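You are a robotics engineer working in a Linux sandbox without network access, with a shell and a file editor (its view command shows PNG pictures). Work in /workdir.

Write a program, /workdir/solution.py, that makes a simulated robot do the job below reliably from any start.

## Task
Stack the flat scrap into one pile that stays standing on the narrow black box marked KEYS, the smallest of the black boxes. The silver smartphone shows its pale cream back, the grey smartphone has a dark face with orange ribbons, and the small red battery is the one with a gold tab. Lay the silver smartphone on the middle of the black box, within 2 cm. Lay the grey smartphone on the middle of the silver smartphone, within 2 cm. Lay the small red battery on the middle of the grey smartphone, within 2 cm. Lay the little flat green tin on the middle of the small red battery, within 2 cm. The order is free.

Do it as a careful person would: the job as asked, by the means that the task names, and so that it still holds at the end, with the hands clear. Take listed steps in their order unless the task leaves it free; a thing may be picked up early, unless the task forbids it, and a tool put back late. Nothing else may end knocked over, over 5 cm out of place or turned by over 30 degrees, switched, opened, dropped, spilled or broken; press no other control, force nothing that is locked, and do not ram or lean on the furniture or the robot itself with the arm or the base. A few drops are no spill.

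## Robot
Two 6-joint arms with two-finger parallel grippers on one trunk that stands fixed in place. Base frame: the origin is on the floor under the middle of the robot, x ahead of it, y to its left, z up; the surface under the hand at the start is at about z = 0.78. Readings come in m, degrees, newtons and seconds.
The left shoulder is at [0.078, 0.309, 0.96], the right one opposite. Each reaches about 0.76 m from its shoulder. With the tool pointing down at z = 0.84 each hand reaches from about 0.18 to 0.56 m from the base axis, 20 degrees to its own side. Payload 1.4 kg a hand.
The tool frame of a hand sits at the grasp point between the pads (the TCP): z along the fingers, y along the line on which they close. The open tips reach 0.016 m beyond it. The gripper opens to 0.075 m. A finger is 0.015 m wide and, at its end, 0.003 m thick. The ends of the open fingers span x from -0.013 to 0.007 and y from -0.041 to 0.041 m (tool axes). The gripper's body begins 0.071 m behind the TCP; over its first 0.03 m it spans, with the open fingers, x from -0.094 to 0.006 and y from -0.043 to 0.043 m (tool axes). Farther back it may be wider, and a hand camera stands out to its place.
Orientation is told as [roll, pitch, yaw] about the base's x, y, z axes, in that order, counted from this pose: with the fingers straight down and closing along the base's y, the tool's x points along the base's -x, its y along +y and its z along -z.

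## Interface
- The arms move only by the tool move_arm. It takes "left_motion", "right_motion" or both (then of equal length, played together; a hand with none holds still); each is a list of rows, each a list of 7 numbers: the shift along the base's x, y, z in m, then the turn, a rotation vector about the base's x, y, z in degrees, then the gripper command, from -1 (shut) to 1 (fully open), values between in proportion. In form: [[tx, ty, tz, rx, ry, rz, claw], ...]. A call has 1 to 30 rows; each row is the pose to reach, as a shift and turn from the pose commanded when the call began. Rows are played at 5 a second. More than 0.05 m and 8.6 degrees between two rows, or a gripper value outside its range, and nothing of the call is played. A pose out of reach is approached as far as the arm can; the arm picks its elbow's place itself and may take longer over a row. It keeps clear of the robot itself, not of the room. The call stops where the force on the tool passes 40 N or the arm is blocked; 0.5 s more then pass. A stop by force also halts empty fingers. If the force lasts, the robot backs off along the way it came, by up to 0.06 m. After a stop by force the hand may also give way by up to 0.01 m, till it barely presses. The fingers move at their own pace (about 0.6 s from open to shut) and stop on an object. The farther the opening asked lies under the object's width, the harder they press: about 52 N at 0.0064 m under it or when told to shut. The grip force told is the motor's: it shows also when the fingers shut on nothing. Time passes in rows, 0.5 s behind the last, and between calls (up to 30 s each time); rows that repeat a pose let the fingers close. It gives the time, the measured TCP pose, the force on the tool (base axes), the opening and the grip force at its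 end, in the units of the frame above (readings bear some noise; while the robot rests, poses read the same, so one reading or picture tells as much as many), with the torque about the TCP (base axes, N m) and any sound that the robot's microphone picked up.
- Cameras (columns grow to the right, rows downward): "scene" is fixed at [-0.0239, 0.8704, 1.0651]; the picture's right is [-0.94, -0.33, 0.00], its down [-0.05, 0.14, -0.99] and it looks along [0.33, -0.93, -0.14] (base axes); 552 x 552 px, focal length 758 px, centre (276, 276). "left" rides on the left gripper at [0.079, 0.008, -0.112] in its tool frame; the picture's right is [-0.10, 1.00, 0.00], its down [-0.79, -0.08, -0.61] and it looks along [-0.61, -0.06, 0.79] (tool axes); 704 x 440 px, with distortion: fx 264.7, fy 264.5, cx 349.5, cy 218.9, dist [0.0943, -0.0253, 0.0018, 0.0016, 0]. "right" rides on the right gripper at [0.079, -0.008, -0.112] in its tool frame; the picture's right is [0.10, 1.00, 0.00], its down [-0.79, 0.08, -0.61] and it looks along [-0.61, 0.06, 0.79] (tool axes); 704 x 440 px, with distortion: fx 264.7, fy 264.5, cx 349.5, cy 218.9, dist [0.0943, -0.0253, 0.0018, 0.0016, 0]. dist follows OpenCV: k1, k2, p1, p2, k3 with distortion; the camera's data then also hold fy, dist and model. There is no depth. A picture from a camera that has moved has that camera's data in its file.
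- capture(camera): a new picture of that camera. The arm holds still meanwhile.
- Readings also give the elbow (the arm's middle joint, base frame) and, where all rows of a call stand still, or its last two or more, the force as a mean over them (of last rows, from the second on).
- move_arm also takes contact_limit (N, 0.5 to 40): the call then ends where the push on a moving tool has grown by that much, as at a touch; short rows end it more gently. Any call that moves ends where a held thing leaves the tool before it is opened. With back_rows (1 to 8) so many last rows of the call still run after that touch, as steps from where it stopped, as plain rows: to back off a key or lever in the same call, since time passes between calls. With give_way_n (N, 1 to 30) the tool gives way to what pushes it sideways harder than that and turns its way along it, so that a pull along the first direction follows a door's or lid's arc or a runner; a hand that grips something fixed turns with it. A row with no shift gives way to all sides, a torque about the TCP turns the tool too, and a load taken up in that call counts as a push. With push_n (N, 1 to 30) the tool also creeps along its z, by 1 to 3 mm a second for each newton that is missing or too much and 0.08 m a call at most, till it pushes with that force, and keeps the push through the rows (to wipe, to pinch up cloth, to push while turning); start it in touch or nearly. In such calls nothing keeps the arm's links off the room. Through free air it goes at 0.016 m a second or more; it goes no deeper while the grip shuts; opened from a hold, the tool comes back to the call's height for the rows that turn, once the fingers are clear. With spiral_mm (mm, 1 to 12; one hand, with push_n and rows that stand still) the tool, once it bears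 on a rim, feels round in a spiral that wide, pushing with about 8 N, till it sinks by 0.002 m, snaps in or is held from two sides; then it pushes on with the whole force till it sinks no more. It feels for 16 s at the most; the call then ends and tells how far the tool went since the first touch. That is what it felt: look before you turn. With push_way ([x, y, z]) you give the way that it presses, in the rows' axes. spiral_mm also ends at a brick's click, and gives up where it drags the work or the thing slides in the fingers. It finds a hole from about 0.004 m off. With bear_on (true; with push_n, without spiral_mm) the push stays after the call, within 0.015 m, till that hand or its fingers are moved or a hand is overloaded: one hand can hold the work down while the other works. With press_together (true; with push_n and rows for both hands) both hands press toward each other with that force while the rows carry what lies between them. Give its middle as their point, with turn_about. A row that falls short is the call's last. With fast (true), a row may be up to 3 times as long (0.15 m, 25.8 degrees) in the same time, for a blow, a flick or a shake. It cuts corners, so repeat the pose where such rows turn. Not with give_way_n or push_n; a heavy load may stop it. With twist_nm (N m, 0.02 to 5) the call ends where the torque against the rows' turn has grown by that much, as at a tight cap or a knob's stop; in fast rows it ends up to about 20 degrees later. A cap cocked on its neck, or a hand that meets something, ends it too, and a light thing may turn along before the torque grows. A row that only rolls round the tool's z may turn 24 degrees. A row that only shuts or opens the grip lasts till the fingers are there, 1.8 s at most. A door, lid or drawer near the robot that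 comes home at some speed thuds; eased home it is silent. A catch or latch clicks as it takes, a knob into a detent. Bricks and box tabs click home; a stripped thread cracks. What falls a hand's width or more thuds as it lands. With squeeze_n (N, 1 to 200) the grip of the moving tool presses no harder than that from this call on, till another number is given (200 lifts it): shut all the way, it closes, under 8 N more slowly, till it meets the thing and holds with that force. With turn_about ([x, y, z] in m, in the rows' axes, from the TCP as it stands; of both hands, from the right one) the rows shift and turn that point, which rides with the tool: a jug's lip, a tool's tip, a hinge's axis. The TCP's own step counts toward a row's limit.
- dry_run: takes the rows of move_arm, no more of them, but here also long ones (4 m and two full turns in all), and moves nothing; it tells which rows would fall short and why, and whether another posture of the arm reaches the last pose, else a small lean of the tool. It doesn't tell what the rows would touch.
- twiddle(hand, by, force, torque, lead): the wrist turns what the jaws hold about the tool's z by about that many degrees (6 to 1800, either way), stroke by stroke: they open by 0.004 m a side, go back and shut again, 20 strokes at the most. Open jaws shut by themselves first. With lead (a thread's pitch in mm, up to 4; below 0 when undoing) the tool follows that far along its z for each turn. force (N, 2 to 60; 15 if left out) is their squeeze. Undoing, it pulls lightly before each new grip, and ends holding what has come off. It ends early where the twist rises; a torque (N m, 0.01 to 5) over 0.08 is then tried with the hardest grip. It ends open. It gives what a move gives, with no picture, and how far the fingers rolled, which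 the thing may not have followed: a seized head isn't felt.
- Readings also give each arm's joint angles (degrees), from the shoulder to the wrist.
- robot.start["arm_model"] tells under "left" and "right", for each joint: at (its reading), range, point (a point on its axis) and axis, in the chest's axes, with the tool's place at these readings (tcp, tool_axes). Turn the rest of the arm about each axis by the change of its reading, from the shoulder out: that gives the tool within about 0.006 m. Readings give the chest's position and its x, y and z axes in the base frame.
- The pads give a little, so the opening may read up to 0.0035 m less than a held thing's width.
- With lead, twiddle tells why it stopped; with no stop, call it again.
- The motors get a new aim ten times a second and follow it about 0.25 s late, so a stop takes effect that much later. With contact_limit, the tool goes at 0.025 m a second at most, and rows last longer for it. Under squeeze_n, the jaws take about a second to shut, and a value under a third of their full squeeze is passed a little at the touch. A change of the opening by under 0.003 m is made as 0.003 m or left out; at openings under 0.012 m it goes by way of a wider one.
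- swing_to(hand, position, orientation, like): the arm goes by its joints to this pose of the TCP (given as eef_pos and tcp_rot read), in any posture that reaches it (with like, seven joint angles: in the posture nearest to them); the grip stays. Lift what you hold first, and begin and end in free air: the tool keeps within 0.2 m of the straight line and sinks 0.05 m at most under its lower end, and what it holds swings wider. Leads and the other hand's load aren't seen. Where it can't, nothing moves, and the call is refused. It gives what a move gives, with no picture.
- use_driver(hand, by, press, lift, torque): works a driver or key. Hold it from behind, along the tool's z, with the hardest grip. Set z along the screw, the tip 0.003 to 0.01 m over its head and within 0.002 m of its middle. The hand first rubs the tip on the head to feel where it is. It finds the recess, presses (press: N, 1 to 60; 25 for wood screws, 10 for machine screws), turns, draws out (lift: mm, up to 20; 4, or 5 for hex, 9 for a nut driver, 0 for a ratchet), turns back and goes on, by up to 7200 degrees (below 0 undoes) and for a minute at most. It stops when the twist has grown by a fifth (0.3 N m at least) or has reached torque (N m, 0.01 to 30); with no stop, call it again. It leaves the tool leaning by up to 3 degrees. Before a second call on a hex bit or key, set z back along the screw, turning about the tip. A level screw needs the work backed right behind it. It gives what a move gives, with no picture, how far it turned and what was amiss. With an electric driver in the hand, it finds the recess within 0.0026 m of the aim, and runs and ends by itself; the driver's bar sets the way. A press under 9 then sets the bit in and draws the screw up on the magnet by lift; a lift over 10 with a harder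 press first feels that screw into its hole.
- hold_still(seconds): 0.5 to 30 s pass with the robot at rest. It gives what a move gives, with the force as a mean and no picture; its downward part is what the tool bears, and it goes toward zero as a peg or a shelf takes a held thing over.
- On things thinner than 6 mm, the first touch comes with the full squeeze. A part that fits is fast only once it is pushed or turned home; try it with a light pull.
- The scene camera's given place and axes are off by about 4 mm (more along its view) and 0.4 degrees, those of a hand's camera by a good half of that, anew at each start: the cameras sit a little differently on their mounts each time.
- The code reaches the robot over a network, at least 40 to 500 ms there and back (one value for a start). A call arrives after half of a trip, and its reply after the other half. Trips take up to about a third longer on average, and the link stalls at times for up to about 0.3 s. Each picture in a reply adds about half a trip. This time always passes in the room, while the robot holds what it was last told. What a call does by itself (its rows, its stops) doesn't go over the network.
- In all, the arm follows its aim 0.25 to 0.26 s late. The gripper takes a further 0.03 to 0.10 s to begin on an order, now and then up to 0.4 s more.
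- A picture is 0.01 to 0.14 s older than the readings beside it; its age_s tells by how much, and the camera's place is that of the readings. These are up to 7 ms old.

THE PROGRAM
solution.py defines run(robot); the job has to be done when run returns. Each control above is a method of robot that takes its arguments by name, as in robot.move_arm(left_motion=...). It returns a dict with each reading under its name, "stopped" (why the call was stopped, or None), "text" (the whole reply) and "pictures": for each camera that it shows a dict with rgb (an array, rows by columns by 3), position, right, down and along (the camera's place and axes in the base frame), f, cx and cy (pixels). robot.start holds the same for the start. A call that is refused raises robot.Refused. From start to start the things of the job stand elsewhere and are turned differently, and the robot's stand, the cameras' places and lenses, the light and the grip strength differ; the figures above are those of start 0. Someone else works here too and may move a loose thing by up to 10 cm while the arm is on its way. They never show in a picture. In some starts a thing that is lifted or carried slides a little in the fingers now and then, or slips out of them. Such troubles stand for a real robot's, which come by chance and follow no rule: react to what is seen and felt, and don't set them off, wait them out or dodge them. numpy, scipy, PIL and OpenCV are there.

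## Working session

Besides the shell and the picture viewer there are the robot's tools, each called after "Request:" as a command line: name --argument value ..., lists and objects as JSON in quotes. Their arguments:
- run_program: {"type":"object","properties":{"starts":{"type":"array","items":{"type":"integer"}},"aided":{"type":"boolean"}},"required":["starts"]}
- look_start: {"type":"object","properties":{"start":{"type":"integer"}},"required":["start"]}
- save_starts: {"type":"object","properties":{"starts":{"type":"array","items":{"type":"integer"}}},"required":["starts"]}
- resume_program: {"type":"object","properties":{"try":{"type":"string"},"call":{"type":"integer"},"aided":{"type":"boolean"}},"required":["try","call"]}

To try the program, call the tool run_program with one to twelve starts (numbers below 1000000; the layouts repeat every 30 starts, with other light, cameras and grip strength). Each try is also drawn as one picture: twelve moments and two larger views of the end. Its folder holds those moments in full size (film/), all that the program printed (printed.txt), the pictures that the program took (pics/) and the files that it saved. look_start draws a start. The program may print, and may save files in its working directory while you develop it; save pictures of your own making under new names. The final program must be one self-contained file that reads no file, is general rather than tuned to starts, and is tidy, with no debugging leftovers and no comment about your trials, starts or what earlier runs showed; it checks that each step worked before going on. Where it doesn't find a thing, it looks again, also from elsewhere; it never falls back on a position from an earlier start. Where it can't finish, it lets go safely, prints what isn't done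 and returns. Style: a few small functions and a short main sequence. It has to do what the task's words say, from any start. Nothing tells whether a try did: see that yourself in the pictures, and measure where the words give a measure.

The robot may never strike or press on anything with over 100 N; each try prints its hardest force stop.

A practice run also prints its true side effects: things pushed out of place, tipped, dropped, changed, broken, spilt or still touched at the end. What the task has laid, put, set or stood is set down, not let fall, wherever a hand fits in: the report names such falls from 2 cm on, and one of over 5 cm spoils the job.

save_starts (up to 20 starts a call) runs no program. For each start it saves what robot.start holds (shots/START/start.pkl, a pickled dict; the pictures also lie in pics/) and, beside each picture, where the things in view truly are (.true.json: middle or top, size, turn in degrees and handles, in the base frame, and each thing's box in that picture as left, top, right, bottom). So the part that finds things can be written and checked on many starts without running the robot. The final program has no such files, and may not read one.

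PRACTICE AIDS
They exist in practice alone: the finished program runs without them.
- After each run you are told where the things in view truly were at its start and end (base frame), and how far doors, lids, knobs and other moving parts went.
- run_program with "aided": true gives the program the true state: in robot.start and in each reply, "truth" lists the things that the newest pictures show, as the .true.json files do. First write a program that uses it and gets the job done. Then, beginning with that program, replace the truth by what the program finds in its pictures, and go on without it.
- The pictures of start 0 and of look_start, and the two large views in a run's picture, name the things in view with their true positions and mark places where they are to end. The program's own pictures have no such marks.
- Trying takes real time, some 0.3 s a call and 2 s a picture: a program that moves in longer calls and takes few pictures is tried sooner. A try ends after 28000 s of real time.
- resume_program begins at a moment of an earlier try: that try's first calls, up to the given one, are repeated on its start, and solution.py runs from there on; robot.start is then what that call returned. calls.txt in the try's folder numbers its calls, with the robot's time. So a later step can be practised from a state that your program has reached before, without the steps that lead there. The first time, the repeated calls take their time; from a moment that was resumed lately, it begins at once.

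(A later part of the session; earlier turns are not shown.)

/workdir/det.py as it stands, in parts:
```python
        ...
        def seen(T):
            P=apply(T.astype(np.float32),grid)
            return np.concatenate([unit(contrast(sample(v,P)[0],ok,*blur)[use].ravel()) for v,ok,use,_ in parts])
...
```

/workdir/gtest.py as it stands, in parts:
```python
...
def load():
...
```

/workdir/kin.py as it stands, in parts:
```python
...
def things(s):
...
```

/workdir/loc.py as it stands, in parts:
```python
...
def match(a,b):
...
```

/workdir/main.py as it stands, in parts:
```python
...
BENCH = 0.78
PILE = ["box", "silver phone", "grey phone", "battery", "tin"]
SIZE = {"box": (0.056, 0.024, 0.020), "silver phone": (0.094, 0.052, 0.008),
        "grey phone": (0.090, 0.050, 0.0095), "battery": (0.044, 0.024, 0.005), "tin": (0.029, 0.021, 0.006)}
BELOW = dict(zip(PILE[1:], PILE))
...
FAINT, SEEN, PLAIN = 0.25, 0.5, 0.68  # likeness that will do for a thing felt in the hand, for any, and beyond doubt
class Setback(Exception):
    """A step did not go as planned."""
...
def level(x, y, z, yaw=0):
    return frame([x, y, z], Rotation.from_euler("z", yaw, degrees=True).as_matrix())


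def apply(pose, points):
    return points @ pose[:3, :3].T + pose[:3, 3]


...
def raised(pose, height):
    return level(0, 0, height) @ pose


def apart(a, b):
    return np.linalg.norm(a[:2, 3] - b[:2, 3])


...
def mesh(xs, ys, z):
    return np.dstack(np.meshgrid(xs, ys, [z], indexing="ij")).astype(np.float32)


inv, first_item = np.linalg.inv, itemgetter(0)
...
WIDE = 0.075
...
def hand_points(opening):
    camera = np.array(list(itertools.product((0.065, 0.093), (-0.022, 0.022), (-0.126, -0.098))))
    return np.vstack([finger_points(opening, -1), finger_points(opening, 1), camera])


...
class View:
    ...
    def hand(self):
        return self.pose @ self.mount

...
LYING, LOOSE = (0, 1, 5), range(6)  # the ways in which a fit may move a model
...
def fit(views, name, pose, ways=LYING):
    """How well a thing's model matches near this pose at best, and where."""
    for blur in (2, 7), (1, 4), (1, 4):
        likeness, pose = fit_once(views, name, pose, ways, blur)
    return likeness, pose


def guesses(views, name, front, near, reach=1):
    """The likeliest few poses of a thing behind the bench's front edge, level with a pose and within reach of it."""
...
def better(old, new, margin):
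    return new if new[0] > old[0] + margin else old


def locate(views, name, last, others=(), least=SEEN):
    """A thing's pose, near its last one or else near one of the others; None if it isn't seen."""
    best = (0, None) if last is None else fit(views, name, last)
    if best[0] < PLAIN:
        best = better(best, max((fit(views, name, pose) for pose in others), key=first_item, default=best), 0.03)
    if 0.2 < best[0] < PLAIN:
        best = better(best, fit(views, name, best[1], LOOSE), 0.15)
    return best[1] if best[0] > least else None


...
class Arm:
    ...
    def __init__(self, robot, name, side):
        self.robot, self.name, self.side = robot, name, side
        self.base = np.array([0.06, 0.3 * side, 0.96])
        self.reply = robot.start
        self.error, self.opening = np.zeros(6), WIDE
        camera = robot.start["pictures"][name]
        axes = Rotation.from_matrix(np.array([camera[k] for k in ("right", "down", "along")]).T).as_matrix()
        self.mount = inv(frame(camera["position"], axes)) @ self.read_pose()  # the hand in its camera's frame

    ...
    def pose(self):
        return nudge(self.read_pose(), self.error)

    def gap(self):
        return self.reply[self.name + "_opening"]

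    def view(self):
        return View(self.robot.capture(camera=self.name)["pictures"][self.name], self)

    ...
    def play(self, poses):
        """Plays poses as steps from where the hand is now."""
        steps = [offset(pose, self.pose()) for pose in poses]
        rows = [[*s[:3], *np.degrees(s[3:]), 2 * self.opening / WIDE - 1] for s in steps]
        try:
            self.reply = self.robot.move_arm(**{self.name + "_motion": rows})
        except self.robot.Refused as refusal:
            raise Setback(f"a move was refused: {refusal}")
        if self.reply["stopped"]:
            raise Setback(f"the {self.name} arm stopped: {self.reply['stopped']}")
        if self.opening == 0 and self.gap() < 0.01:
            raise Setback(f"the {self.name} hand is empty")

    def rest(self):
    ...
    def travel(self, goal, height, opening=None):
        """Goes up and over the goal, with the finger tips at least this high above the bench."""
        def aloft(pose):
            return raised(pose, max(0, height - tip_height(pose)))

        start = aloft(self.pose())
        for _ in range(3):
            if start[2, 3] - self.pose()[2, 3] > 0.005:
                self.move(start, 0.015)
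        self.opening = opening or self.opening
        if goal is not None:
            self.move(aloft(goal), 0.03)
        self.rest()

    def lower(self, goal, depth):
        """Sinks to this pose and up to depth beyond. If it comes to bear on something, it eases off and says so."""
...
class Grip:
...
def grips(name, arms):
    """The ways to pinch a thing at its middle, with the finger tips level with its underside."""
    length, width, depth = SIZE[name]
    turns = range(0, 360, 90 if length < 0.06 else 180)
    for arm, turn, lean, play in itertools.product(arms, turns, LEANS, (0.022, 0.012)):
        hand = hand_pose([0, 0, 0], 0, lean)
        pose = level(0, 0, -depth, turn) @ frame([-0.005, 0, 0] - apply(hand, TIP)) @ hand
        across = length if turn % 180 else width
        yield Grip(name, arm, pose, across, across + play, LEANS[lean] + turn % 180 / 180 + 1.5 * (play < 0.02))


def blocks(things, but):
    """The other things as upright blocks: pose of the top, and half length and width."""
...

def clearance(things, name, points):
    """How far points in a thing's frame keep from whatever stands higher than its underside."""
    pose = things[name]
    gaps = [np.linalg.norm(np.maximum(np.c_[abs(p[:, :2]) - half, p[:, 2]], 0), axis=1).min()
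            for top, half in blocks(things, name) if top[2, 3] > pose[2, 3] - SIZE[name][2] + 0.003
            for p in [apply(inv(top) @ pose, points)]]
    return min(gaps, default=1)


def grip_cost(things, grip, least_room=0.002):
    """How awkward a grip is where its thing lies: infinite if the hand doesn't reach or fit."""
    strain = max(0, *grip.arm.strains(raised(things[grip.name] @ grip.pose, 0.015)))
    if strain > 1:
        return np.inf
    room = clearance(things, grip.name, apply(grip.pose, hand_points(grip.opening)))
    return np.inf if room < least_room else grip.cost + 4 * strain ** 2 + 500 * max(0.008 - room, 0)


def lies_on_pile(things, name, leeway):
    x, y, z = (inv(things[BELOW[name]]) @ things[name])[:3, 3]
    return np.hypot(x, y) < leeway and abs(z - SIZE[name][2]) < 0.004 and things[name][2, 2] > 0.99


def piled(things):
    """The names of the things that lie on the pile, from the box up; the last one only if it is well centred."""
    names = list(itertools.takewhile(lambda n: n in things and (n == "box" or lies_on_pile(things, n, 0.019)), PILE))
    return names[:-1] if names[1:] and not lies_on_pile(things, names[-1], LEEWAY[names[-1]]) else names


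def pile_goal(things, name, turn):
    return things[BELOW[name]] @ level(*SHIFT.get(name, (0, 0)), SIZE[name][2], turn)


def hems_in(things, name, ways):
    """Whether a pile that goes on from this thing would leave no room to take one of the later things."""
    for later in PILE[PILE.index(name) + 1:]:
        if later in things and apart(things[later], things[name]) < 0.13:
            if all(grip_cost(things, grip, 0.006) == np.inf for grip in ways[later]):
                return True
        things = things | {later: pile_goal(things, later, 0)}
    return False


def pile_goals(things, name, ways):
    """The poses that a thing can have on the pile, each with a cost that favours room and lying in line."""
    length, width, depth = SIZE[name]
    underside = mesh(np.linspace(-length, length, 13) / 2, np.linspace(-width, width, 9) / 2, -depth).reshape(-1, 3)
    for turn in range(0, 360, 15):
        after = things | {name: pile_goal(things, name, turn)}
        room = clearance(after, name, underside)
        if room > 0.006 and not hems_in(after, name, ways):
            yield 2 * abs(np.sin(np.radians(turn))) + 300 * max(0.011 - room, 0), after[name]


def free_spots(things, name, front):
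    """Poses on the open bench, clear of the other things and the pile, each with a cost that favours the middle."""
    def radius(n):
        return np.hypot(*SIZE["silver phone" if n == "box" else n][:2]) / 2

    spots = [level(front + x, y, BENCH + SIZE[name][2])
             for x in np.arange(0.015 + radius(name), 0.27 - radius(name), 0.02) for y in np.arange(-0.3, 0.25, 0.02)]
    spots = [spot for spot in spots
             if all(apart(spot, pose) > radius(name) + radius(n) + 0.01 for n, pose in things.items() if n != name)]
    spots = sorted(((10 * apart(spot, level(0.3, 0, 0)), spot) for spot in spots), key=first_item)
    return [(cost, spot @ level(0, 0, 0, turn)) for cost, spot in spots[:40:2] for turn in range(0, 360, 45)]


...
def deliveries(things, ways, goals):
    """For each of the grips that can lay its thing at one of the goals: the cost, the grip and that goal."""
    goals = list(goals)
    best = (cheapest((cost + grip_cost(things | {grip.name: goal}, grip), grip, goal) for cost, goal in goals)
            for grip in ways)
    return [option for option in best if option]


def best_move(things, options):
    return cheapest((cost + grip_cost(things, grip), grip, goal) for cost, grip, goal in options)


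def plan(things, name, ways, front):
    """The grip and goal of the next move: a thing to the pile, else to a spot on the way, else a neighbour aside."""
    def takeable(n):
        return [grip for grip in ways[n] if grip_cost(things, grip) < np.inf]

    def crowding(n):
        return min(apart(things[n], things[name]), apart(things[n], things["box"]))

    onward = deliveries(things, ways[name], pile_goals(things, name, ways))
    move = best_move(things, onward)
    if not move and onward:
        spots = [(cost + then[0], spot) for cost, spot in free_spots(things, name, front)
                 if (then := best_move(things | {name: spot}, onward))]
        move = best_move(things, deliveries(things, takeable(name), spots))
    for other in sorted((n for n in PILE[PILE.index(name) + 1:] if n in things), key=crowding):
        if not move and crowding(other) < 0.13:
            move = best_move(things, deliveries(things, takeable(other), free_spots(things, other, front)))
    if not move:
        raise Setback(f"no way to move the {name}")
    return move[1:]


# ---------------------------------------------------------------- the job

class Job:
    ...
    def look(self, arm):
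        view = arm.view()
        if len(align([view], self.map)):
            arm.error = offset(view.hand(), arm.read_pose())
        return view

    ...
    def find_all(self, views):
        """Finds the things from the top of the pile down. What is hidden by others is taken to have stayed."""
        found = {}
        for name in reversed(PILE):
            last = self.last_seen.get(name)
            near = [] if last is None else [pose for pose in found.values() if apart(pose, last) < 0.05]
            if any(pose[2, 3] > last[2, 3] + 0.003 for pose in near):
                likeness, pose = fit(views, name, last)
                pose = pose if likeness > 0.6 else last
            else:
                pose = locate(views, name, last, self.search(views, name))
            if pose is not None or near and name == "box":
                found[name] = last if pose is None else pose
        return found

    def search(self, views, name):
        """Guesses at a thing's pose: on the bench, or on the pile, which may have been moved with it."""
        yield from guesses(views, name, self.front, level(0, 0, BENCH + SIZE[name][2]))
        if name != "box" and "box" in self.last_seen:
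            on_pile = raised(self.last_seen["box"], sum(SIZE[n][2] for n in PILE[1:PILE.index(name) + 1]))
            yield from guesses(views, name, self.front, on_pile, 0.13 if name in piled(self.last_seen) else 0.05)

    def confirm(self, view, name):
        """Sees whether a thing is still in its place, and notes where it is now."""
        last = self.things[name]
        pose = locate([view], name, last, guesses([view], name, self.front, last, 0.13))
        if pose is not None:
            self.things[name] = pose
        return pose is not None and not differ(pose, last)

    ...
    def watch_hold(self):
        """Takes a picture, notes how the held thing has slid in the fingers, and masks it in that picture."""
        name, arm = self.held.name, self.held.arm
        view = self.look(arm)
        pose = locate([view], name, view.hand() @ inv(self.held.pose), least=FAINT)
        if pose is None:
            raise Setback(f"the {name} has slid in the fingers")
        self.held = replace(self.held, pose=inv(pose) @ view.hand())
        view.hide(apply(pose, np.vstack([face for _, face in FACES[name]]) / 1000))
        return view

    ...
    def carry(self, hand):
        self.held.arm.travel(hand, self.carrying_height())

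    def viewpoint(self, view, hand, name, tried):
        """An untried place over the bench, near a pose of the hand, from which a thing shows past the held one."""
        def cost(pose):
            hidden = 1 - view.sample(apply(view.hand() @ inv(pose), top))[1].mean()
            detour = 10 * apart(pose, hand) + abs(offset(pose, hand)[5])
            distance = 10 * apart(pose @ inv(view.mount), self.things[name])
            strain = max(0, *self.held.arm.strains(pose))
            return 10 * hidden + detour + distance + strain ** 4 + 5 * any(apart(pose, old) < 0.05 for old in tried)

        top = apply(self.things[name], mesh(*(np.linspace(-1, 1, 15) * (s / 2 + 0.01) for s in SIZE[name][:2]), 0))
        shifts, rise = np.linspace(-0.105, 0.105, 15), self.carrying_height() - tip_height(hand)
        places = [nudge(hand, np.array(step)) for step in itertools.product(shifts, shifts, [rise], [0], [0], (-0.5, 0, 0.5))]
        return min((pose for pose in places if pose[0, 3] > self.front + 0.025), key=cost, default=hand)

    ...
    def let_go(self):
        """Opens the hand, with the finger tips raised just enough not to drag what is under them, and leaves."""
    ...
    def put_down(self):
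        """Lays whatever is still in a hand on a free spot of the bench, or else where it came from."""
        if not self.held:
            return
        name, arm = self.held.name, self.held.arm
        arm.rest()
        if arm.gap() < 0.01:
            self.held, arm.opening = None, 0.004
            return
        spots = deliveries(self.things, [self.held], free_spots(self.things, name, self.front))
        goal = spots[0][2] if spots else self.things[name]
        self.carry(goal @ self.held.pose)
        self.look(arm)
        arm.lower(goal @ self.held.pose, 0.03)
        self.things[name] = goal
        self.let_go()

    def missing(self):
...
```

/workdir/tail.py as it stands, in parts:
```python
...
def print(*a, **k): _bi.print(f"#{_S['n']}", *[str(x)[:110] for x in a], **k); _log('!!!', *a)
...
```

```bash
cd /workdir && export OMP_NUM_THREADS=1 OPENBLAS_NUM_THREADS=1 && cat plantest.py && python - <<'E'
import re,glob,numpy as np,main as M
for f in sorted(glob.glob('runs/0*/log.txt')):
    if '016_start11' in f: continue
    cur={};pend=None
    for l in open(f):
        m=re.match(r'FOUND (.*?) \[(.*)\]',l)
        if m:
            v=[float(x) for x in m.group(2).split()]
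            if pend and m.group(1)==pend[0]: pend[2]=v
            cur[m.group(1)]=v
            if m.group(1)=='tin' and pend:
                n,a,b=pend; pend=None
                if b is None or a is None: continue
                T={k:M.level(x[0]/1e3,x[1]/1e3,x[2]/1e3,x[3]) for k,x in cur.items()}
                L,W,D=M.SIZE[n]
                P=M.mesh(np.linspace(-L,L,41)/2,np.linspace(-W,W,21)/2,-D).reshape(-1,3)
                g={k:round(M.clearance({n:T[n],k:T[k]},n,P)*1e3) for k in T if k!=n}
                print(f[5:-8],n,'from',a[:2],'to',b[:2],'d',round(np.hypot(a[0]-b[0],a[1]-b[1])),'turn',round((b[3]-a[3]+90)%180-90),'gap',min(g.values()),min(g,key=g.get))
        m=re.search(r'Setback: the (.*) has moved',l)
        if m: pend=[m.group(1),cur.get(m.group(1)),None]
E
```

```text
import sys,time,pickle,numpy as np, main as M, kin
from multiprocessing import Pool
class R: pass
NAMES={'box':'box','silver phone':'silver','grey phone':'grey','battery':'battery','tin':'tin'}
def one(s):
    r=R(); r.start=pickle.load(open(f'shots/{s%30}/start.pkl','rb'))
    job=M.Job(r); th=kin.things(s%30)
    things={n:M.level(*th[k]['centre'][:2],M.BENCH+M.SIZE[n][2],th[k]['yaw']) for n,k in NAMES.items()}
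    front=things['grey phone'][0,3]-0.085
    rng=np.random.default_rng(s)
    if s>=30:
        for a in job.arms: a.error=np.r_[rng.normal(0,0.005,3),rng.normal(0,0.04,3)]
    out=[]; t=time.time()
    for _ in range(10):
        k=len(M.piled(things))
        if k==5: break
        try: g,goal=M.plan(things,M.PILE[k],job.ways,front)
        except M.Setback as e: out.append('FAIL '+str(e)); break
        e=M.Rotation.from_matrix(g.pose[:3,:3]@M.DOWN).as_euler('ZYX',degrees=True).round().astype(int)
        rel=np.degrees(M.offset(goal,things[M.BELOW[g.name]])[5])
        out.append(f"{g.name[:3]} {g.arm.name[0]} {e[0]},{-e[1]}{' narrow' if g.opening-g.width<0.02 else ''} c{M.grip_cost(things,g):.1f} "+(f"t{rel:.0f}" if goal[2,3]>0.8 else f"SPOT{goal[:2,3].round(2)}"))
        things[g.name]=goal
    return f"{s}: "+' | '.join(out)+f" {time.time()-t:.0f}s"
if __name__=='__main__':
    with Pool(2) as p:
        for l in p.map(one,range(int(sys.argv[1]),int(sys.argv[2]))): print(l)
010_start42 silver phone from [405.5, 104.2] to [373.9, 152.4] d 58 turn 1 gap 157 battery
010_start49 silver phone from [381.1, 184.1] to [364.6, 125.8] d 61 turn 0 gap 30 battery
011_start31 battery from [584.8, 128.4] to [585.6, 47.0] d 81 turn 0 gap 67 grey phone
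011_start32 battery from [565.6, 130.9] to [627.6, 54.0] d 99 turn -2 gap 168 silver phone
011_start37 tin from [568.7, -50.4] to [490.7, -101.7] d 93 turn -1 gap 37 silver phone
013_start32 battery from [590.4, 27.0] to [591.3, 27.4] d 1 turn -1 gap 148 grey phone
013_start32 battery from [591.3, 27.4] to [627.4, 54.8] d 45 turn -3 gap 168 silver phone
014_start41 battery from [498.3, 64.9] to [551.4, 120.2] d 77 turn -3 gap 128 tin
014_start51 silver phone from [342.7, 166.8] to [284.6, 182.9] d 60 turn -4 gap 79 battery
015_start63 tin from [404.7, -69.8] to [449.7, -133.2] d 78 turn -5 gap 135 silver phone
016_start4 tin from [500.9, -192.0] to [420.5, -146.1] d 93 turn 0 gap 15 grey phone
```

```bash
cd /workdir && cp main.py main_v6.py && export OMP_NUM_THREADS=1 OPENBLAS_NUM_THREADS=1 && python plantest.py 0 30 > plan_old.txt; python - <<'E'
s=open('main.py').read()
def rep(a,b):
    global s
    assert s.count(a)==1,(s.count(a),a)
    s=s.replace(a,b)

rep('''def locate(views, name, last, others=(), least=SEEN):
    """A thing's pose, near its last one or else near one of the others; None if it isn't seen."""
    best = (0, None) if last is None else fit(views, name, last)
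    if best[0] < PLAIN:
        best = better(best, max((fit(views, name, pose) for pose in others), key=first_item, default=best), 0.03)
    if 0.2 < best[0] < PLAIN:
        best = better(best, fit(views, name, best[1], LOOSE), 0.15)
    return best[1] if best[0] > least else None
''','''def locate(views, name, searches, least=SEEN):
    """A thing's pose, from one set of guesses after the other till it shows plainly; None if it isn't seen."""
    best = 0, None
    for poses in searches:
        found = max((fit(views, name, pose) for pose in poses), key=first_item)
        if 0.2 < found[0] < PLAIN:
            found = better(found, fit(views, name, found[1], LOOSE), 0.15)
        best = better(best, found, 0.03)
        if best[0] >= PLAIN:
            break
    return best[1] if best[0] > least else None
''')
rep('''                pose = locate(views, name, last, self.search(views, name))
''','''                pose = locate(views, name, self.searches(views, name))
''')
rep('''    def search(self, views, name):
        """Guesses at a thing's pose: on the bench, or on the pile, which may have been moved with it."""
        yield from guesses(views, name, self.front, level(0, 0, BENCH + SIZE[name][2]))
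        if name != "box" and "box" in self.last_seen:
            on_pile = raised(self.last_seen["box"], sum(SIZE[n][2] for n in PILE[1:PILE.index(name) + 1]))
            yield from guesses(views, name, self.front, on_pile, 0.13 if name in piled(self.last_seen) else 0.05)
''','''    def searches(self, views, name):
        """Sets of guesses at a thing's pose: where it was, moved along with the pile, on the bench, on other things."""
        depth, known = SIZE[name][2], self.last_seen
        if name in known:
            yield [known[name]]
        if name in piled(known)[1:]:
            yield guesses(views, name, self.front, known[name], 0.13)
        yield guesses(views, name, self.front, level(0, 0, BENCH + depth))
        if name != "box":
            for top, _ in blocks(known, name):
                yield guesses(views, name, self.front, raised(top, depth), 0.06)
''')
rep('''        pose = locate([view], name, last, guesses([view], name, self.front, last, 0.13))
''','''        pose = locate([view], name, [[last], guesses([view], name, self.front, last, 0.13)])
''')
rep('''        pose = locate([view], name, view.hand() @ inv(self.held.pose), least=FAINT)
''','''        pose = locate([view], name, [[view.hand() @ inv(self.held.pose)]], FAINT)
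''')

# planning
rep('''def clearance(things, name, points):
''','''def face_points(name, z, margin=0):
    return mesh(*(np.linspace(-1, 1, 15) * (size / 2 + margin) for size in SIZE[name][:2]), z)


def clearance(things, name, points):
''')
rep('''            for p in [apply(inv(top) @ pose, points)]]
    return min(gaps, default=1)
''','''            for p in [apply(inv(top) @ pose, points.reshape(-1, 3))]]
    return min(gaps, default=1)


def headroom(things, name):
    """How far sideways a thing keeps from whatever lies on it or hangs over it."""
    above = {n: pose for n, pose in things.items() if pose[2, 3] - SIZE[n][2] > things[name][2, 3] - 0.003}
    return clearance(above | {name: things[name]}, name, face_points(name, 0)) if above else 1
''')
rep('''    """How awkward a grip is where its thing lies: infinite if the hand doesn't reach or fit."""
''','''    """How awkward a grip is where its thing lies: infinite if the hand doesn't reach or fit, or can't lift it out."""
''')
rep('''    room = clearance(things, grip.name, apply(grip.pose, hand_points(grip.opening)))
''','''    hand = apply(grip.pose, hand_points(grip.opening))
    room = min(clearance(things, grip.name, hand), headroom(things, grip.name) - 0.002)
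''')
rep('''    length, width, depth = SIZE[name]
    underside = mesh(np.linspace(-length, length, 13) / 2, np.linspace(-width, width, 9) / 2, -depth).reshape(-1, 3)
    for turn in range(0, 360, 15):
        after = things | {name: pile_goal(things, name, turn)}
        room = clearance(after, name, underside)
''','''    for turn in range(0, 360, 15):
        after = things | {name: pile_goal(things, name, turn)}
        room = clearance(after, name, face_points(name, -SIZE[name][2]))
''')
rep('''        top = apply(self.things[name], mesh(*(np.linspace(-1, 1, 15) * (s / 2 + 0.01) for s in SIZE[name][:2]), 0))
''','''        top = apply(self.things[name], face_points(name, 0, 0.01))
''')
a=s.index('def plan(things'); b=s.index('# ---------------------------------------------------------------- the job')
s=s[:a]+'''def move_aside(things, name, ways, front):
    """The best move of a thing to a free spot, or None."""
    takeable = [grip for grip in ways[name] if grip_cost(things, grip) < np.inf]
    return best_move(things, deliveries(things, takeable, free_spots(things, name, front)))


def move_on(things, name, ways, front):
    """The best move of a thing to the pile, else to a spot from which another grip gets it there, or None."""
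    onward = deliveries(things, ways[name], pile_goals(things, name, ways))
    if (move := best_move(things, onward)) or not onward:
        return move
    takeable = [grip for grip in ways[name] if grip_cost(things, grip) < np.inf]
    spots = ((cost + then[0], spot) for cost, spot in free_spots(things, name, front)
             if (then := best_move(things | {name: spot}, onward)))
    return best_move(things, deliveries(things, takeable, spots)) if takeable else None


def moves(things, name, ways, front):
    """Moves that bring a thing nearer the pile: its own, that of a neighbour in its way, that of the pile's top."""
    yield move_on(things, name, ways, front)
    later = [n for n in PILE[PILE.index(name) + 1:] if n in things]
    for count in range(1, len(later) + 1):
        for others in itertools.combinations(later, count):
            if move_on({n: pose for n, pose in things.items() if n not in others}, name, ways, front):
                yield from (move_aside(things, other, ways, front) for other in others)
    if BELOW[name] != "box" and any(apart(things[n], things["box"]) < 0.13 for n in [name, *later]):
        yield move_aside(things, BELOW[name], ways, front)


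def plan(things, name, ways, front):
    """The grip and goal of the next move."""
    for move in filter(None, moves(things, name, ways, front)):
        return move[1:]
    raise Setback(f"no way to move the {name}")


'''+s[b:]

# a hold that narrows
rep('''        self.error, self.opening = np.zeros(6), WIDE
''','''        self.error, self.opening, self.least_gap = np.zeros(6), WIDE, 0
''')
rep('''        if self.opening == 0 and self.gap() < 0.01:
            raise Setback(f"the {self.name} hand is empty")
''','''        if self.gap() < self.least_gap:
            self.least_gap = 0
            raise Setback(f"the {self.name} hand has lost its hold")
''')
rep('''        self.opening = opening
        self.play([self.pose()] * 6)
''','''        """Opens or shuts the fingers. Once they are shut on a thing, they are not to close any farther."""
        self.opening, self.least_gap = opening, 0
        self.play([self.pose()] * 6)
        self.least_gap = self.gap() - 0.0009 if opening == 0 else 0
''')
rep('''        """Lays whatever is still in a hand on a free spot of the bench, or else where it came from."""
''','''        """Lays whatever is still in a hand back in its place if that is near, else on a free spot of the bench."""
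''')
rep('''            self.held, arm.opening = None, 0.004
            return
        spots = deliveries(self.things, [self.held], free_spots(self.things, name, self.front))
        goal = spots[0][2] if spots else self.things[name]
        self.carry(goal @ self.held.pose)
        self.look(arm)
        arm.lower(goal @ self.held.pose, 0.03)
        self.things[name] = goal
        self.let_go()
''','''            self.held, arm.opening, arm.least_gap = None, 0.004, 0
            return
        if apart(arm.pose(), self.things[name] @ self.held.pose) > 0.012:
            spots = deliveries(self.things, [self.held], free_spots(self.things, name, self.front))
            goal = spots[0][2] if spots else self.things[name]
            self.carry(goal @ self.held.pose)
            self.look(arm)
            self.things[name] = goal
        arm.lower(self.things[name] @ self.held.pose, 0.03)
        self.let_go()
''')
open('main.py','w').write(s)
E
python plantest.py 0 30 > plan_new.txt; diff <(sed 's/ [0-9]*s$//' plan_old.txt) <(sed 's/ [0-9]*s$//' plan_new.txt); awk '{print $NF}' plan_new.txt | sort -n | tail -3
```

```text
4c4
< 3: sil r 180,0 c0.2 t-30 | gre r 0,0 c2.4 t180 | bat r 90,10 c1.0 t-120 | tin r 90,0 c0.5 t0
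---
> 3: gre r 180,0 c0.7 SPOT[ 0.32 -0.08] | sil r 180,0 c0.2 t0 | gre r 180,0 c0.0 t0 | bat r 90,10 c1.0 t60 | tin r 90,0 c0.5 t0
7,8c7,8
< 6: sil l 0,0 c0.0 t-165 | gre r 180,30 c2.3 t0 | bat l 90,20 c1.5 t60 | tin r -90,0 c1.0 t180
< 7: sil l 0,0 c0.0 t-15 | gre r 180,0 c0.0 t180 | bat r 90,20 c2.4 t60 | tin r 90,30 c4.2 t0
---
> 6: sil l 0,20 c1.0 t0 | gre r 180,10 narrow c4.4 t180 | bat l 90,20 c1.5 t60 | tin r -90,0 c1.9 t180
> 7: sil l 0,0 c0.0 t-15 | gre r 180,0 c0.9 t180 | bat r 90,20 c2.4 t60 | tin r 90,30 c4.2 t0
12c12
< 11: sil l 0,0 c0.0 t0 | gre r 180,10 c0.5 t0 | bat l 90,20 c1.5 t-120 | tin r 90,20 c1.5 t180
---
> 11: sil l 0,0 c0.0 t45 | gre r 180,0 c0.0 t180 | bat l 90,20 c1.5 t60 | tin r 90,20 c1.5 t0
16c16
< 15: sil l 0,0 c0.0 t0 | gre r 180,0 c0.0 t180 | bat l 90,0 c0.5 t60 | tin r -90,0 c0.5 t180
---
> 15: sil l 0,0 c0.0 t-30 | gre r 180,0 c0.0 t180 | bat l 90,0 c0.5 t60 | tin r -90,0 c0.5 t180
18c18
< 17: sil l 0,10 c0.5 t0 | gre r 180,0 c0.0 t180 | bat l 90,10 c1.0 t60 | tin r 0,20 c1.6 t105
---
> 17: sil l 0,0 c0.0 t-120 | gre r 180,0 c0.0 t0 | bat l 90,10 c1.0 t60 | tin r 0,20 c1.6 t105
21c21
< 20: sil r 180,20 c1.0 t0 | gre r 180,0 c0.0 t0 | bat r 90,0 c3.1 t60 | tin r -90,0 c0.5 t180
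---
> 20: sil r 180,20 c1.0 t15 | gre r 180,0 c0.0 t0 | bat r 90,0 c2.2 t60 | tin r -90,0 c0.5 t180
24c24
< 23: sil l 180,0 c0.0 t0 | gre r 180,10 c0.5 t180 | bat l 90,10 c1.3 t60 | tin l -90,0 c0.5 t0
---
> 23: sil l 0,0 c0.0 t-15 | gre r 180,0 c0.0 t180 | bat l 90,10 c1.3 t60 | tin l -90,0 c0.7 t180
27c27
< 26: sil l 0,0 c0.0 t0 | gre r 180,38 c4.3 t0 | bat l 90,10 c1.0 t-120 | tin r 90,10 c1.0 t180
---
> 26: sil l 0,0 c0.0 t-30 | gre r 180,20 c1.8 t0 | bat l 90,0 c1.1 t-120 | tin r 90,10 c1.0 t180
1s
1s
1s
```

```bash
cd /workdir && export OMP_NUM_THREADS=1 OPENBLAS_NUM_THREADS=1 && python - <<'E'
s=open('main.py').read()
def rep(a,b):
    global s
    assert s.count(a)==1,(s.count(a),a)
    s=s.replace(a,b)
a=s.index('def hems_in('); b=s.index('def free_spots(')
s=s[:a]+'''def crowding(things, name, ways):
    """How awkward a pile that goes on from this thing would make it to take the later things near it."""
    cost = 0
    for later in PILE[PILE.index(name) + 1:]:
        if later in things and apart(things[later], things[name]) < 0.13:
            cost += min(grip_cost(things, grip, 0.006) for grip in ways[later])
        things = things | {later: pile_goal(things, later, 0)}
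    return cost


def pile_goals(things, name, ways):
    """The poses that a thing can have on the pile, each with a cost that favours room and lying in line."""
    for turn in range(0, 360, 15):
        after = things | {name: pile_goal(things, name, turn)}
        room = clearance(after, name, face_points(name, -SIZE[name][2]))
        if room > 0.006:
            cost = 2 * abs(np.sin(np.radians(turn))) + 300 * max(0.011 - room, 0)
            yield cost + crowding(after, name, ways), after[name]


'''+s[b:]
rep('''def lies_on_pile(''','''def takeable(things, ways):
    return [grip for grip in ways if grip_cost(things, grip) < np.inf]


def lies_on_pile(''')
rep('''    takeable = [grip for grip in ways[name] if grip_cost(things, grip) < np.inf]
    return best_move(things, deliveries(things, takeable, free_spots(things, name, front)))
''','''    return best_move(things, deliveries(things, takeable(things, ways[name]), free_spots(things, name, front)))
''')
rep('''    if (move := best_move(things, onward)) or not onward:
        return move
    takeable = [grip for grip in ways[name] if grip_cost(things, grip) < np.inf]
    spots = ((cost + then[0], spot) for cost, spot in free_spots(things, name, front)
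             if (then := best_move(things | {name: spot}, onward)))
    return best_move(things, deliveries(things, takeable, spots)) if takeable else None
''','''    if (move := best_move(things, onward)) or not takeable(things, ways[name]):
        return move
    spots = [(cost + then[0], spot) for cost, spot in free_spots(things, name, front)
             if (then := best_move(things | {name: spot}, onward))]
    return best_move(things, deliveries(things, takeable(things, ways[name]), spots))
''')
rep('''    yield move_on(things, name, ways, front)
    later''','''    def without(names):
        return {n: pose for n, pose in things.items() if n not in names}

    yield move_on(things, name, ways, front)
    later''')
rep('''            if move_on({n: pose for n, pose in things.items() if n not in others}, name, ways, front):
''','''            if move_on(without(others), name, ways, front):
''')
rep('''    if BELOW[name] != "box" and any(apart(things[n], things["box"]) < 0.13 for n in [name, *later]):
''','''    if any(takeable(without(piled(things)[1:]), ways[n]) and not takeable(things, ways[n]) for n in [name, *later]):
''')
rep('''    goals = list(goals)
''','''    goals = [(cost, goal) for cost, goal in goals if cost < np.inf]
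''')
open('main.py','w').write(s)
E
python plantest.py 0 30 > plan_new.txt; diff <(sed 's/ [0-9]*s$//' plan_old.txt) <(sed 's/ [0-9]*s$//' plan_new.txt); awk '{print $NF}' plan_new.txt | sort -n | tail -3
```

```text
4c4
< 3: sil r 180,0 c0.2 t-30 | gre r 0,0 c2.4 t180 | bat r 90,10 c1.0 t-120 | tin r 90,0 c0.5 t0
---
> 3: gre r 180,0 c0.7 SPOT[ 0.32 -0.08] | sil r 180,0 c0.2 t0 | gre r 180,0 c0.0 t0 | bat r 90,10 c1.0 t60 | tin r 90,0 c0.5 t0
7,8c7,8
< 6: sil l 0,0 c0.0 t-165 | gre r 180,30 c2.3 t0 | bat l 90,20 c1.5 t60 | tin r -90,0 c1.0 t180
< 7: sil l 0,0 c0.0 t-15 | gre r 180,0 c0.0 t180 | bat r 90,20 c2.4 t60 | tin r 90,30 c4.2 t0
---
> 6: sil l 0,20 c1.0 t-75 | gre r 180,0 c0.0 t0 | bat l 90,30 c2.0 t-120 | tin r 0,10 c0.5 t-75
> 7: sil l 0,20 c1.0 t180 | gre r 180,0 c0.0 t0 | bat r 90,20 c2.4 t60 | tin r 90,30 c4.2 t0
12c12
< 11: sil l 0,0 c0.0 t0 | gre r 180,10 c0.5 t0 | bat l 90,20 c1.5 t-120 | tin r 90,20 c1.5 t180
---
> 11: sil l 0,0 c0.0 t45 | gre r 180,0 c0.0 t180 | bat l 90,20 c1.5 t60 | tin r 90,20 c1.5 t0
14c14
< 13: sil l 180,0 c3.8 t0 | gre r 180,0 c0.0 t150 | bat l 90,10 c2.9 t-120 | tin l 90,30 c3.7 t0
---
> 13: sil l 180,0 c3.8 t0 | gre r 180,10 c0.5 t0 | bat l 90,0 c2.9 t60 | tin l 0,30 c2.5 t105
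16c16
< 15: sil l 0,0 c0.0 t0 | gre r 180,0 c0.0 t180 | bat l 90,0 c0.5 t60 | tin r -90,0 c0.5 t180
---
> 15: sil l 180,0 c0.0 t150 | gre r 180,0 c0.0 t0 | bat l 90,0 c0.5 t60 | tin r -90,0 c0.5 t180
18c18
< 17: sil l 0,10 c0.5 t0 | gre r 180,0 c0.0 t180 | bat l 90,10 c1.0 t60 | tin r 0,20 c1.6 t105
---
> 17: sil l 0,0 c0.0 t-120 | gre r 180,0 c0.0 t0 | bat l 90,10 c1.0 t60 | tin r 0,20 c1.6 t105
21c21
< 20: sil r 180,20 c1.0 t0 | gre r 180,0 c0.0 t0 | bat r 90,0 c3.1 t60 | tin r -90,0 c0.5 t180
---
> 20: sil r 180,20 c1.0 t-150 | gre r 180,0 c0.0 t0 | bat r 90,0 c2.0 t-120 | tin r -90,0 c0.5 t180
24c24
< 23: sil l 180,0 c0.0 t0 | gre r 180,10 c0.5 t180 | bat l 90,10 c1.3 t60 | tin l -90,0 c0.5 t0
---
> 23: sil l 0,0 c0.0 t165 | gre r 180,0 c0.0 t0 | bat l 90,10 c1.3 t60 | tin l -90,0 c0.7 t180
27c27
< 26: sil l 0,0 c0.0 t0 | gre r 180,38 c4.3 t0 | bat l 90,10 c1.0 t-120 | tin r 90,10 c1.0 t180
---
> 26: sil l 0,0 c0.0 t-30 | gre r 180,20 c1.8 t0 | bat l 90,0 c1.1 t-120 | tin r 90,10 c1.0 t180
2s
2s
3s
```

```bash
cd /workdir && export OMP_NUM_THREADS=1 OPENBLAS_NUM_THREADS=1 && python - <<'E'
s=open('main.py').read()
def rep(a,b):
    global s
    assert s.count(a)==1,(s.count(a),a)
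    s=s.replace(a,b)
rep('''    for turn in range(0, 360, 15):
        after''','''    line = things["box" if name == "grey phone" else BELOW[name]][:3, 0]
    for turn in range(0, 360, 15):
        after''')
rep('''            cost = 2 * abs(np.sin(np.radians(turn))) + 300''','''            cost = 2 * abs(after[name][:3, 1] @ line) + 300''')
open('main.py','w').write(s)
E
python plantest.py 0 30 > plan_new.txt; diff <(sed 's/ [0-9]*s$//' plan_old.txt) <(sed 's/ [0-9]*s$//' plan_new.txt) | grep '^>' ; awk '{print $NF}' plan_new.txt | sort -n | tail -3
cat > mc.py <<'E'
import sys,time,pickle,numpy as np, main as M, kin
from multiprocessing import Pool
class R: pass
NAMES={'box':'box','silver phone':'silver','grey phone':'grey','battery':'battery','tin':'tin'}
def gap(T,n):
    L,W,D=M.SIZE[n]
    P=M.mesh(np.linspace(-L,L,31)/2,np.linspace(-W,W,21)/2,-D)
    return M.clearance(T,n,P)
def one(s):
    r=R(); r.start=pickle.load(open(f'shots/{s%30}/start.pkl','rb'))
    job=M.Job(r); th=kin.things(s%30)
    things={n:M.level(*th[k]['centre'][:2],M.BENCH+M.SIZE[n][2],th[k]['yaw']) for n,k in NAMES.items()}
    front=things['grey phone'][0,3]-0.085
    rng=np.random.default_rng(s)
    for a in job.arms: a.error=np.r_[rng.normal(0,0.005,3),rng.normal(0,0.04,3)]
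    who=M.PILE[1+rng.integers(4)]; done=False
    out=[]; t=time.time()
    for _ in range(14):
        k=len(M.piled(things))
        if k==5: break
        if M.PILE[k]==who and not done:
            done=True
            for _ in range(200):
                a=rng.uniform(0,6.283); d=rng.uniform(0.04,0.1)
                T=things|{who:M.level(d*np.cos(a),d*np.sin(a),0)@things[who]}
                if 0.010<gap(T,who)<0.025 and M.apply(T[who],M.face_points(who,0))[...,0].min()>front+0.005 and T[who][0,3]<0.6: things=T; out.append(f'[{who} moved gap {gap(T,who)*1e3:.0f}]'); break
            else: return None
        try: g,goal=M.plan(things,M.PILE[k],job.ways,front)
        except M.Setback as e: out.append('FAIL '+str(e)); break
        e=M.Rotation.from_matrix(g.pose[:3,:3]@M.DOWN).as_euler('ZYX',degrees=True).round().astype(int)
        out.append(f"{g.name[:3]} {g.arm.name[0]} {e[0]},{-e[1]}{' narrow' if g.opening-g.width<0.02 else ''} c{M.grip_cost(things,g):.1f} "+("" if goal[2,3]>0.8 else f"SPOT"))
        things[g.name]=goal@M.level(*rng.normal(0,0.002,2),0)
    else: out.append('FAIL loop')
    return f"{s}: "+' | '.join(out)+f" {time.time()-t:.0f}s"
if __name__=='__main__':
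    with Pool(2) as p:
        for l in p.imap(one,range(int(sys.argv[1]),int(sys.argv[2]))):
            if l: print(l,flush=True)
E
timeout 540 python mc.py 0 360 > mc.txt; wc -l mc.txt; grep -c FAIL mc.txt; grep -E 'FAIL|moved.*SPOT' mc.txt | cut -c1-260
```

```text
> 3: gre r 180,0 c0.7 SPOT[ 0.32 -0.08] | sil r 180,0 c0.2 t0 | gre r 180,0 c0.0 t0 | bat r 90,10 c1.0 t60 | tin r 90,0 c0.5 t0
> 6: sil l 0,20 c1.0 t-75 | gre r 180,0 c0.0 t-105 | bat l 90,20 c1.5 t60 | tin r 0,10 c0.5 t105
> 7: sil l 0,20 c1.0 t180 | gre r 180,0 c0.0 t0 | bat r 90,20 c2.4 t60 | tin r 90,30 c4.2 t0
> 11: sil l 0,0 c0.0 t45 | gre r 180,0 c0.0 t135 | bat l 90,20 c1.5 t60 | tin r 90,20 c1.5 t180
> 13: sil l 180,0 c3.8 t0 | gre r 180,10 c0.5 t0 | bat l 90,0 c2.9 t60 | tin l 0,30 c2.5 t105
> 15: sil l 180,0 c0.0 t150 | gre r 180,0 c0.0 t30 | bat l 90,0 c0.5 t60 | tin r -90,0 c0.5 t180
> 17: sil l 0,0 c0.0 t-120 | gre r 180,0 c0.0 t-60 | bat l 90,10 c1.0 t60 | tin r 0,20 c1.6 t105
> 20: sil r 180,20 c1.0 t-150 | gre r 180,0 c0.0 t180 | bat r 90,0 c2.0 t60 | tin r -90,0 c0.5 t180
> 23: sil l 0,0 c0.0 t165 | gre r 180,0 c0.0 t15 | bat l 90,10 c1.3 t60 | tin l -90,0 c0.7 t0
> 26: sil l 0,0 c0.0 t-30 | gre r 180,20 c1.8 t30 | bat l 90,10 c1.0 t-120 | tin r 90,10 c1.0 t180
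> 29: sil l 0,10 c0.5 t180 | gre r 180,0 c0.0 t180 | bat l 90,10 c1.0 t60 | tin r -90,0 c1.1 t180
2s
3s
3s
323 mc.txt
0
33: [silver phone moved gap 13] | gre r 180,0 c0.7 SPOT | sil r 180,0 c2.9  | gre r 180,0 c0.0  | bat r 90,10 c1.3  | tin r 90,0 c0.5  1s
53: [silver phone moved gap 11] | sil l 0,20 c2.5  | tin l -90,0 c1.7 SPOT | gre r 180,0 c0.0  | bat l 90,10 c1.2  | tin l -90,0 c1.0  5s
86: [silver phone moved gap 11] | bat l 90,0 c1.2 SPOT | sil l 0,0 c0.0  | gre r 180,20 c1.0  | bat r -90,0 c1.4  | tin r 90,10 c1.6  3s
123: [silver phone moved gap 21] | gre r 180,0 c0.7 SPOT | sil r 180,20 c1.2  | gre r 180,0 c0.0  | bat r 90,10 c1.0  | tin r 90,0 c0.5  1s
143: sil l 0,0 c0.0  | [grey phone moved gap 19] | gre r 180,0 c0.0  | tin l -90,0 c3.1 SPOT | bat l 90,20 c1.5  | tin l -90,0 c0.5  4s
147: [silver phone moved gap 13] | gre r 180,0 c2.6 SPOT | sil l 0,30 c1.5  | gre r 180,0 c0.0  | bat r 90,10 c2.7  | tin r 90,0 c0.5  1s
237: [silver phone moved gap 25] | gre r 0,0 c2.2 SPOT | sil r 180,20 c1.6  | gre r 0,0 c0.0  | bat r 90,10 c2.3  | tin r 90,0 c0.5  1s
243: [silver phone moved gap 24] | gre r 180,0 c0.7 SPOT | sil r 180,0 c0.0  | gre r 180,0 c0.0  | bat r 90,0 c1.3  | tin r 90,0 c0.5  1s
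273: [silver phone moved gap 24] | gre r 180,0 c0.7 SPOT | sil r 180,0 c0.0  | gre r 180,0 c0.0  | bat r 90,10 c1.2  | tin r 90,0 c0.5  1s
306: sil l 0,20 c1.0  | [grey phone moved gap 14] | gre r 180,0 c0.0  | tin r 0,0 c2.0 SPOT | bat r 90,20 c1.6  | tin r 90,0 c0.5  3s
357: [silver phone moved gap 12] | gre r 0,0 c2.5 SPOT | sil r 180,20 narrow c5.6  | gre r 0,0 c0.0  | bat r 90,10 c2.3  | tin r 90,0 c0.5  1s
```

```bash
cd /workdir && python - <<'E'
import re,glob,numpy as np
rows=[]
for f in sorted(glob.glob('runs/01[1-6]*/log.txt')):
    if '016_start11' in f: continue
    name=None;L=open(f).read().split('\n')
    for i,l in enumerate(L):
        if l.startswith('PLAN'): name=l.split()[1]
        m=re.search(r'#(\d+) t(\S+) (\w) (\S+) n(\d+) ask\[(.*?)\] got\[(.*?)\] rot\[(.*?)\] z([-\d.]+).* o([\d.]+)',l)
        if not m or m.group(4)!='move<travel<carry' or float(m.group(10))<0.01: continue
        a,g,r=[np.array([float(x) for x in m.group(k).split()]) for k in (6,7,8)]
        if np.hypot(*a[:2])<20: continue
        dz=0
        for l2 in L[i+1:i+4]:
            m2=re.match(r'LOOK.*change\[(.*?)\]',l2)
            if m2: dz=float(m2.group(1).split()[2]); break
            if l2.startswith('  #'): break
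        rows.append((g[2]-a[2]+dz,g[2]-a[2],dz,np.hypot(*r[:2]),float(m.group(9)),name,f[5:-8],m.group(1),a))
rows.sort(key=lambda r:r[0])
print(len(rows),np.percentile([r[0] for r in rows],[0,1,5,25,50,75,95]).round(1),np.percentile([r[3] for r in rows],[50,95,100]).round(1))
for r in rows[:14]: print(*[round(x,1) if isinstance(x,float) else x for x in r])
E
```

```text
287 [-12.  -10.8  -9.   -0.4   4.1   8.   11.8] [1.3 4.7 7.4]
-12.0 -12.0 0 1.3 32.0 silver 011_start35 123 [-51.3 -46.3  -5. ]
-11.9 -11.9 0 1.5 60.1 battery 013_start32 181 [-78.1   0.3  -9.2]
-11.0 -11.0 0 1.7 61.1 battery 014_start48 189 [-68.7 -33.8 -12.3]
-10.8 -10.8 0 2.3 37.3 grey 016_start10 529 [-79.3 -15.4 -10.5]
-10.3 -8.6 -1.7 4.7 35.2 silver 011_start37 63 [-36.4 -98.   -9.2]
-9.9 -9.9 0 1.9 34.4 silver 014_start41 59 [-74.9 -17.9  -6.9]
-9.9 -9.9 0 1.9 38.2 grey 016_start10 645 [-81.  -15.7 -14.1]
-9.8 -9.8 0 0.9 34.2 silver 015_start87 123 [-70.4  15.7  -8.7]
-9.7 -9.7 0 1.1 34.4 silver 014_start86 55 [-59.4  29.8  -6.4]
-9.5 -5.4 -4.1 6.6 66.0 battery 016_start4 309 [-21.3 -26.1  -8. ]
-9.4 -9.4 0 1.6 38.6 grey 016_start10 1068 [-79.8 -16.3 -13.6]
-9.4 -9.4 0 2.1 38.9 grey 011_start37 147 [-42.2   8.7   2.8]
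-9.4 -9.4 0 1.6 34.6 silver 014_start40 58 [-68.2  29.5  -4.2]
-9.0 -9.0 0 1.4 35.1 silver 012_start32 126 [-45.3 -39.6  -7.3]
```

```bash
cd /workdir && python - <<'E'
import re,glob,numpy as np
for f in sorted(glob.glob('runs/01[0-6]*/log.txt')):
    if '016_start11' in f or '016_start10' in f: continue
    n=0
    for l in open(f):
        m=re.search(r'#(\d+)',l)
        if m: n=m.group(1)
        m=re.search(r'FIT locate<watch_hold<(\w+) (.*) s=([\d.]+) own\[(.*?)\]',l)
        if not m: continue
        o=np.array([float(x) for x in m.group(4).split()])
        if np.abs(o[:3]).max()>2.5 or np.abs(o[3:]).max()>5: print(f[5:-8],n,m.group(1),m.group(2),m.group(3),o)
E
```

```text
010_start33 226 place tin 0.67 [-0.5  4.4  7.3  4.7 -8.   6.5]
010_start42 133 aim grey phone 0.77 [-9.1 -0.4  0.   0.  -0.  -0. ]
010_start42 139 place grey phone 0.78 [ 4.6 -0.1  0.  -0.  -0.  -0.4]
010_start42 268 place tin 0.66 [-0.5  6.5  7.3  5.4 -3.3  3.3]
010_start42 270 place tin 0.67 [-0.5  7.9  8.7  6.5 -3.2  3.4]
010_start43 51 aim silver phone 0.73 [ 2.6  1.6  0.  -0.   0.  -0.6]
010_start43 271 place tin 0.65 [ 7.  -1.  -4.   2.1 -2.3  1.9]
010_start43 276 place tin 0.61 [12.8 -0.3 -7.2 -0.8 -3.  -3.2]
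010_start49 250 place tin 0.64 [-0.3  4.6  7.6  4.6  1.2 -0.7]
010_start49 253 place tin 0.58 [-0.3  3.5  4.3 -5.7 -6.8  4.8]
010_start50 224 place tin 0.65 [-0.5  5.4  8.9  1.1 -6.7  4.5]
010_start56 270 place tin 0.61 [-0.6  4.6  7.5  3.5 -7.7  6.3]
010_start56 273 place tin 0.56 [-1.2  7.4 12.4 11.8 -9.1  7.2]
011_start31 193 aim grey phone 0.66 [ 2.7  0.1 -0.   0.  -0.   0.7]
011_start31 382 place tin 0.68 [  0.6  -3.8  -6.4 -18.   -4.    2.5]
011_start31 384 place tin 0.55 [-0.8  6.   9.6 10.9 -4.9  3.9]
011_start35 348 place tin 0.64 [10.1  1.3 16.1  9.9 -4.9 -2. ]
011_start35 353 place tin 0.64 [ 7.5 -0.1 12.9 -8.6 -5.   5.3]
011_start37 330 place tin 0.66 [ 0.  -2.7  3.3 -3.5  3.   2.3]
011_start37 333 place tin 0.64 [ 0.3 -7.1  8.6 -5.5  6.5  5.9]
011_start46 343 place tin 0.67 [ 3.9 -0.1  2.2  1.3 -1.3 -1.8]
011_start46 348 place tin 0.59 [ 9.  -1.   5.  -1.6 -4.3 -2.5]
011_start52 304 place tin 0.64 [ 0.2 -3.6  4.1 -3.6  0.1 -0.9]
011_start52 307 place tin 0.60 [ 0.7 -9.3 10.7 -7.8  4.3  4.7]
011_start55 208 aim grey phone 0.73 [ 2.6  0.   3.3  0.8 -1.  -0.6]
012_start32 355 place tin 0.65 [ 0.4 -6.   6.9 -5.7  2.9  2.5]
012_start32 358 place tin 0.61 [ 0.1 -5.5  6.9 -2.6  1.3  1.3]
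012_start36 285 place tin 0.66 [ 1.2 -6.5 11.  -7.9  1.2  2.3]
012_start36 290 place tin 0.60 [  1.4  -7.3  12.5 -10.9  -5.5  -2.4]
013_start32 256 place tin 0.66 [-0.1  6.1  7.1  7.2  0.5 -1.4]
013_start32 261 place tin 0.56 [-1.  13.6 15.6 12.5 -3.3  4.8]
014_start38 363 place tin 0.61 [ 0.6 -4.6  7.6 -4.   0.2  1.3]
014_start38 368 place tin 0.61 [  1.2 -10.   16.   -9.3  -8.7  -5.3]
014_start40 57 aim silver phone 0.62 [ 3.3  0.1 -4.4  2.1  0.3  1.6]
014_start40 128 place grey phone 0.70 [-3.2  0.  -5.5  5.5  8.7  0.1]
014_start40 133 place grey phone 0.70 [-3.1 -0.1 -5.4  5.5  8.2  0. ]
014_start40 270 place tin 0.60 [ 0.1 -0.3 -0.7 -8.6 -1.2  1.9]
014_start40 273 place tin 0.57 [ -0.5   4.9   8.3  10.7 -11.4   7.5]
014_start41 303 place tin 0.66 [ 0.  -4.   4.5 -5.6 -0.7 -1.3]
014_start41 306 place tin 0.63 [ 0.3 -9.   9.7 -6.4 -0.3  0.1]
014_start45 356 place tin 0.61 [-1.   6.3 10.7  8.4 -2.3  3.6]
014_start47 60 aim silver phone 0.60 [-4.6  0.1 -0.  -0.   0.  -0.2]
014_start47 60 aim silver phone 0.81 [ 4.6 -0.2 -5.2  0.2 -0.8 -0.1]
014_start47 271 place tin 0.60 [ 6.4  0.9  5.1  4.6 -2.4 -2.7]
014_start48 254 place tin 0.66 [ 0.7 -8.2  9.2 -7.6  0.8  1.4]
014_start48 256 place tin 0.62 [  0.9 -11.   12.3  -6.8   3.4   4.9]
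014_start51 278 place tin 0.65 [ 0.1  0.3 -0.  -7.8  4.7 -2.4]
014_start51 281 place tin 0.61 [-0.5  2.7  4.5  0.1 -0.6  1.5]
014_start53 301 aim tin 0.63 [ 0.7  5.7  9.3  9.7 -0.4  0.2]
014_start53 308 place tin 0.56 [ 0.7  6.1  9.9  8.6  0.9 -0.5]
014_start53 311 place tin 0.53 [ 0.9  7.2 11.9 11.4  2.5 -1.9]
014_start57 118 aim silver phone 0.34 [ 8.7 -0.5 -5.9  0.8 -2.4 -0.6]
014_start57 216 aim silver phone 0.64 [ 2.2 -0.4 -2.6 -0.4 -1.5 -0.1]
014_start57 498 place tin 0.65 [-0.1  2.1  3.2 -1.2 -5.2  2.8]
014_start57 501 place tin 0.65 [ -0.6   4.3   6.7   1.5 -10.1   6.4]
014_start58 263 place tin 0.63 [ 0.4 -4.1  4.7 -4.5  1.2  0.7]
014_start58 268 place tin 0.63 [ 0.1 -3.2  3.7 -4.2  2.5  2.1]
014_start86 119 aim grey phone 0.63 [ 2.9 -0.   1.9  1.4 -0.4  0.2]
014_start86 123 place grey phone 0.63 [ 2.7  0.   1.7  0.8 -0.1  0.4]
014_start86 126 place grey phone 0.63 [ 3.   0.   1.8  0.8 -0.2  0.3]
014_start86 263 place tin 0.67 [ 0.6 -5.8  9.6 -6.2 -0.1  1.7]
014_start86 266 place tin 0.45 [  2.2 -17.   27.3   4.8 -29.3  -7.5]
015_start63 280 place tin 0.62 [ 0.7 -6.5 10.4 -9.5 12.2  9. ]
015_start63 282 place tin 0.64 [ 0.5 -5.8  9.1 -5.3 11.8  9.3]
015_start73 280 place tin 0.59 [-6.3  0.1  3.4 -2.2  2.2 -3.4]
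015_start82 244 place tin 0.61 [-1.8 13.3 14.9 12.6 -0.7  2.4]
015_start82 246 place tin 0.60 [-0.7 12.  13.4  8.6 -7.   7.7]
015_start87 127 place silver phone 0.38 [ 3.8  0.1 -2.1  0.8 -2.5  0.3]
015_start87 132 place silver phone 0.48 [ 3.8  0.1 -1.8  1.7 -2.8  0.5]
015_start87 326 place tin 0.69 [-0.1  3.3  5.4  0.2 -1.8  2.1]
015_start87 331 place tin 0.59 [-0.9  9.5 15.4 13.3 -7.3  6. ]
016_start4 416 place tin 0.61 [ 11.9   0.9  19.4  -6.4 -11.6   7. ]
016_start4 419 place tin 0.67 [ 6.1  0.7  9.8  8.1  0.3 -2. ]
```

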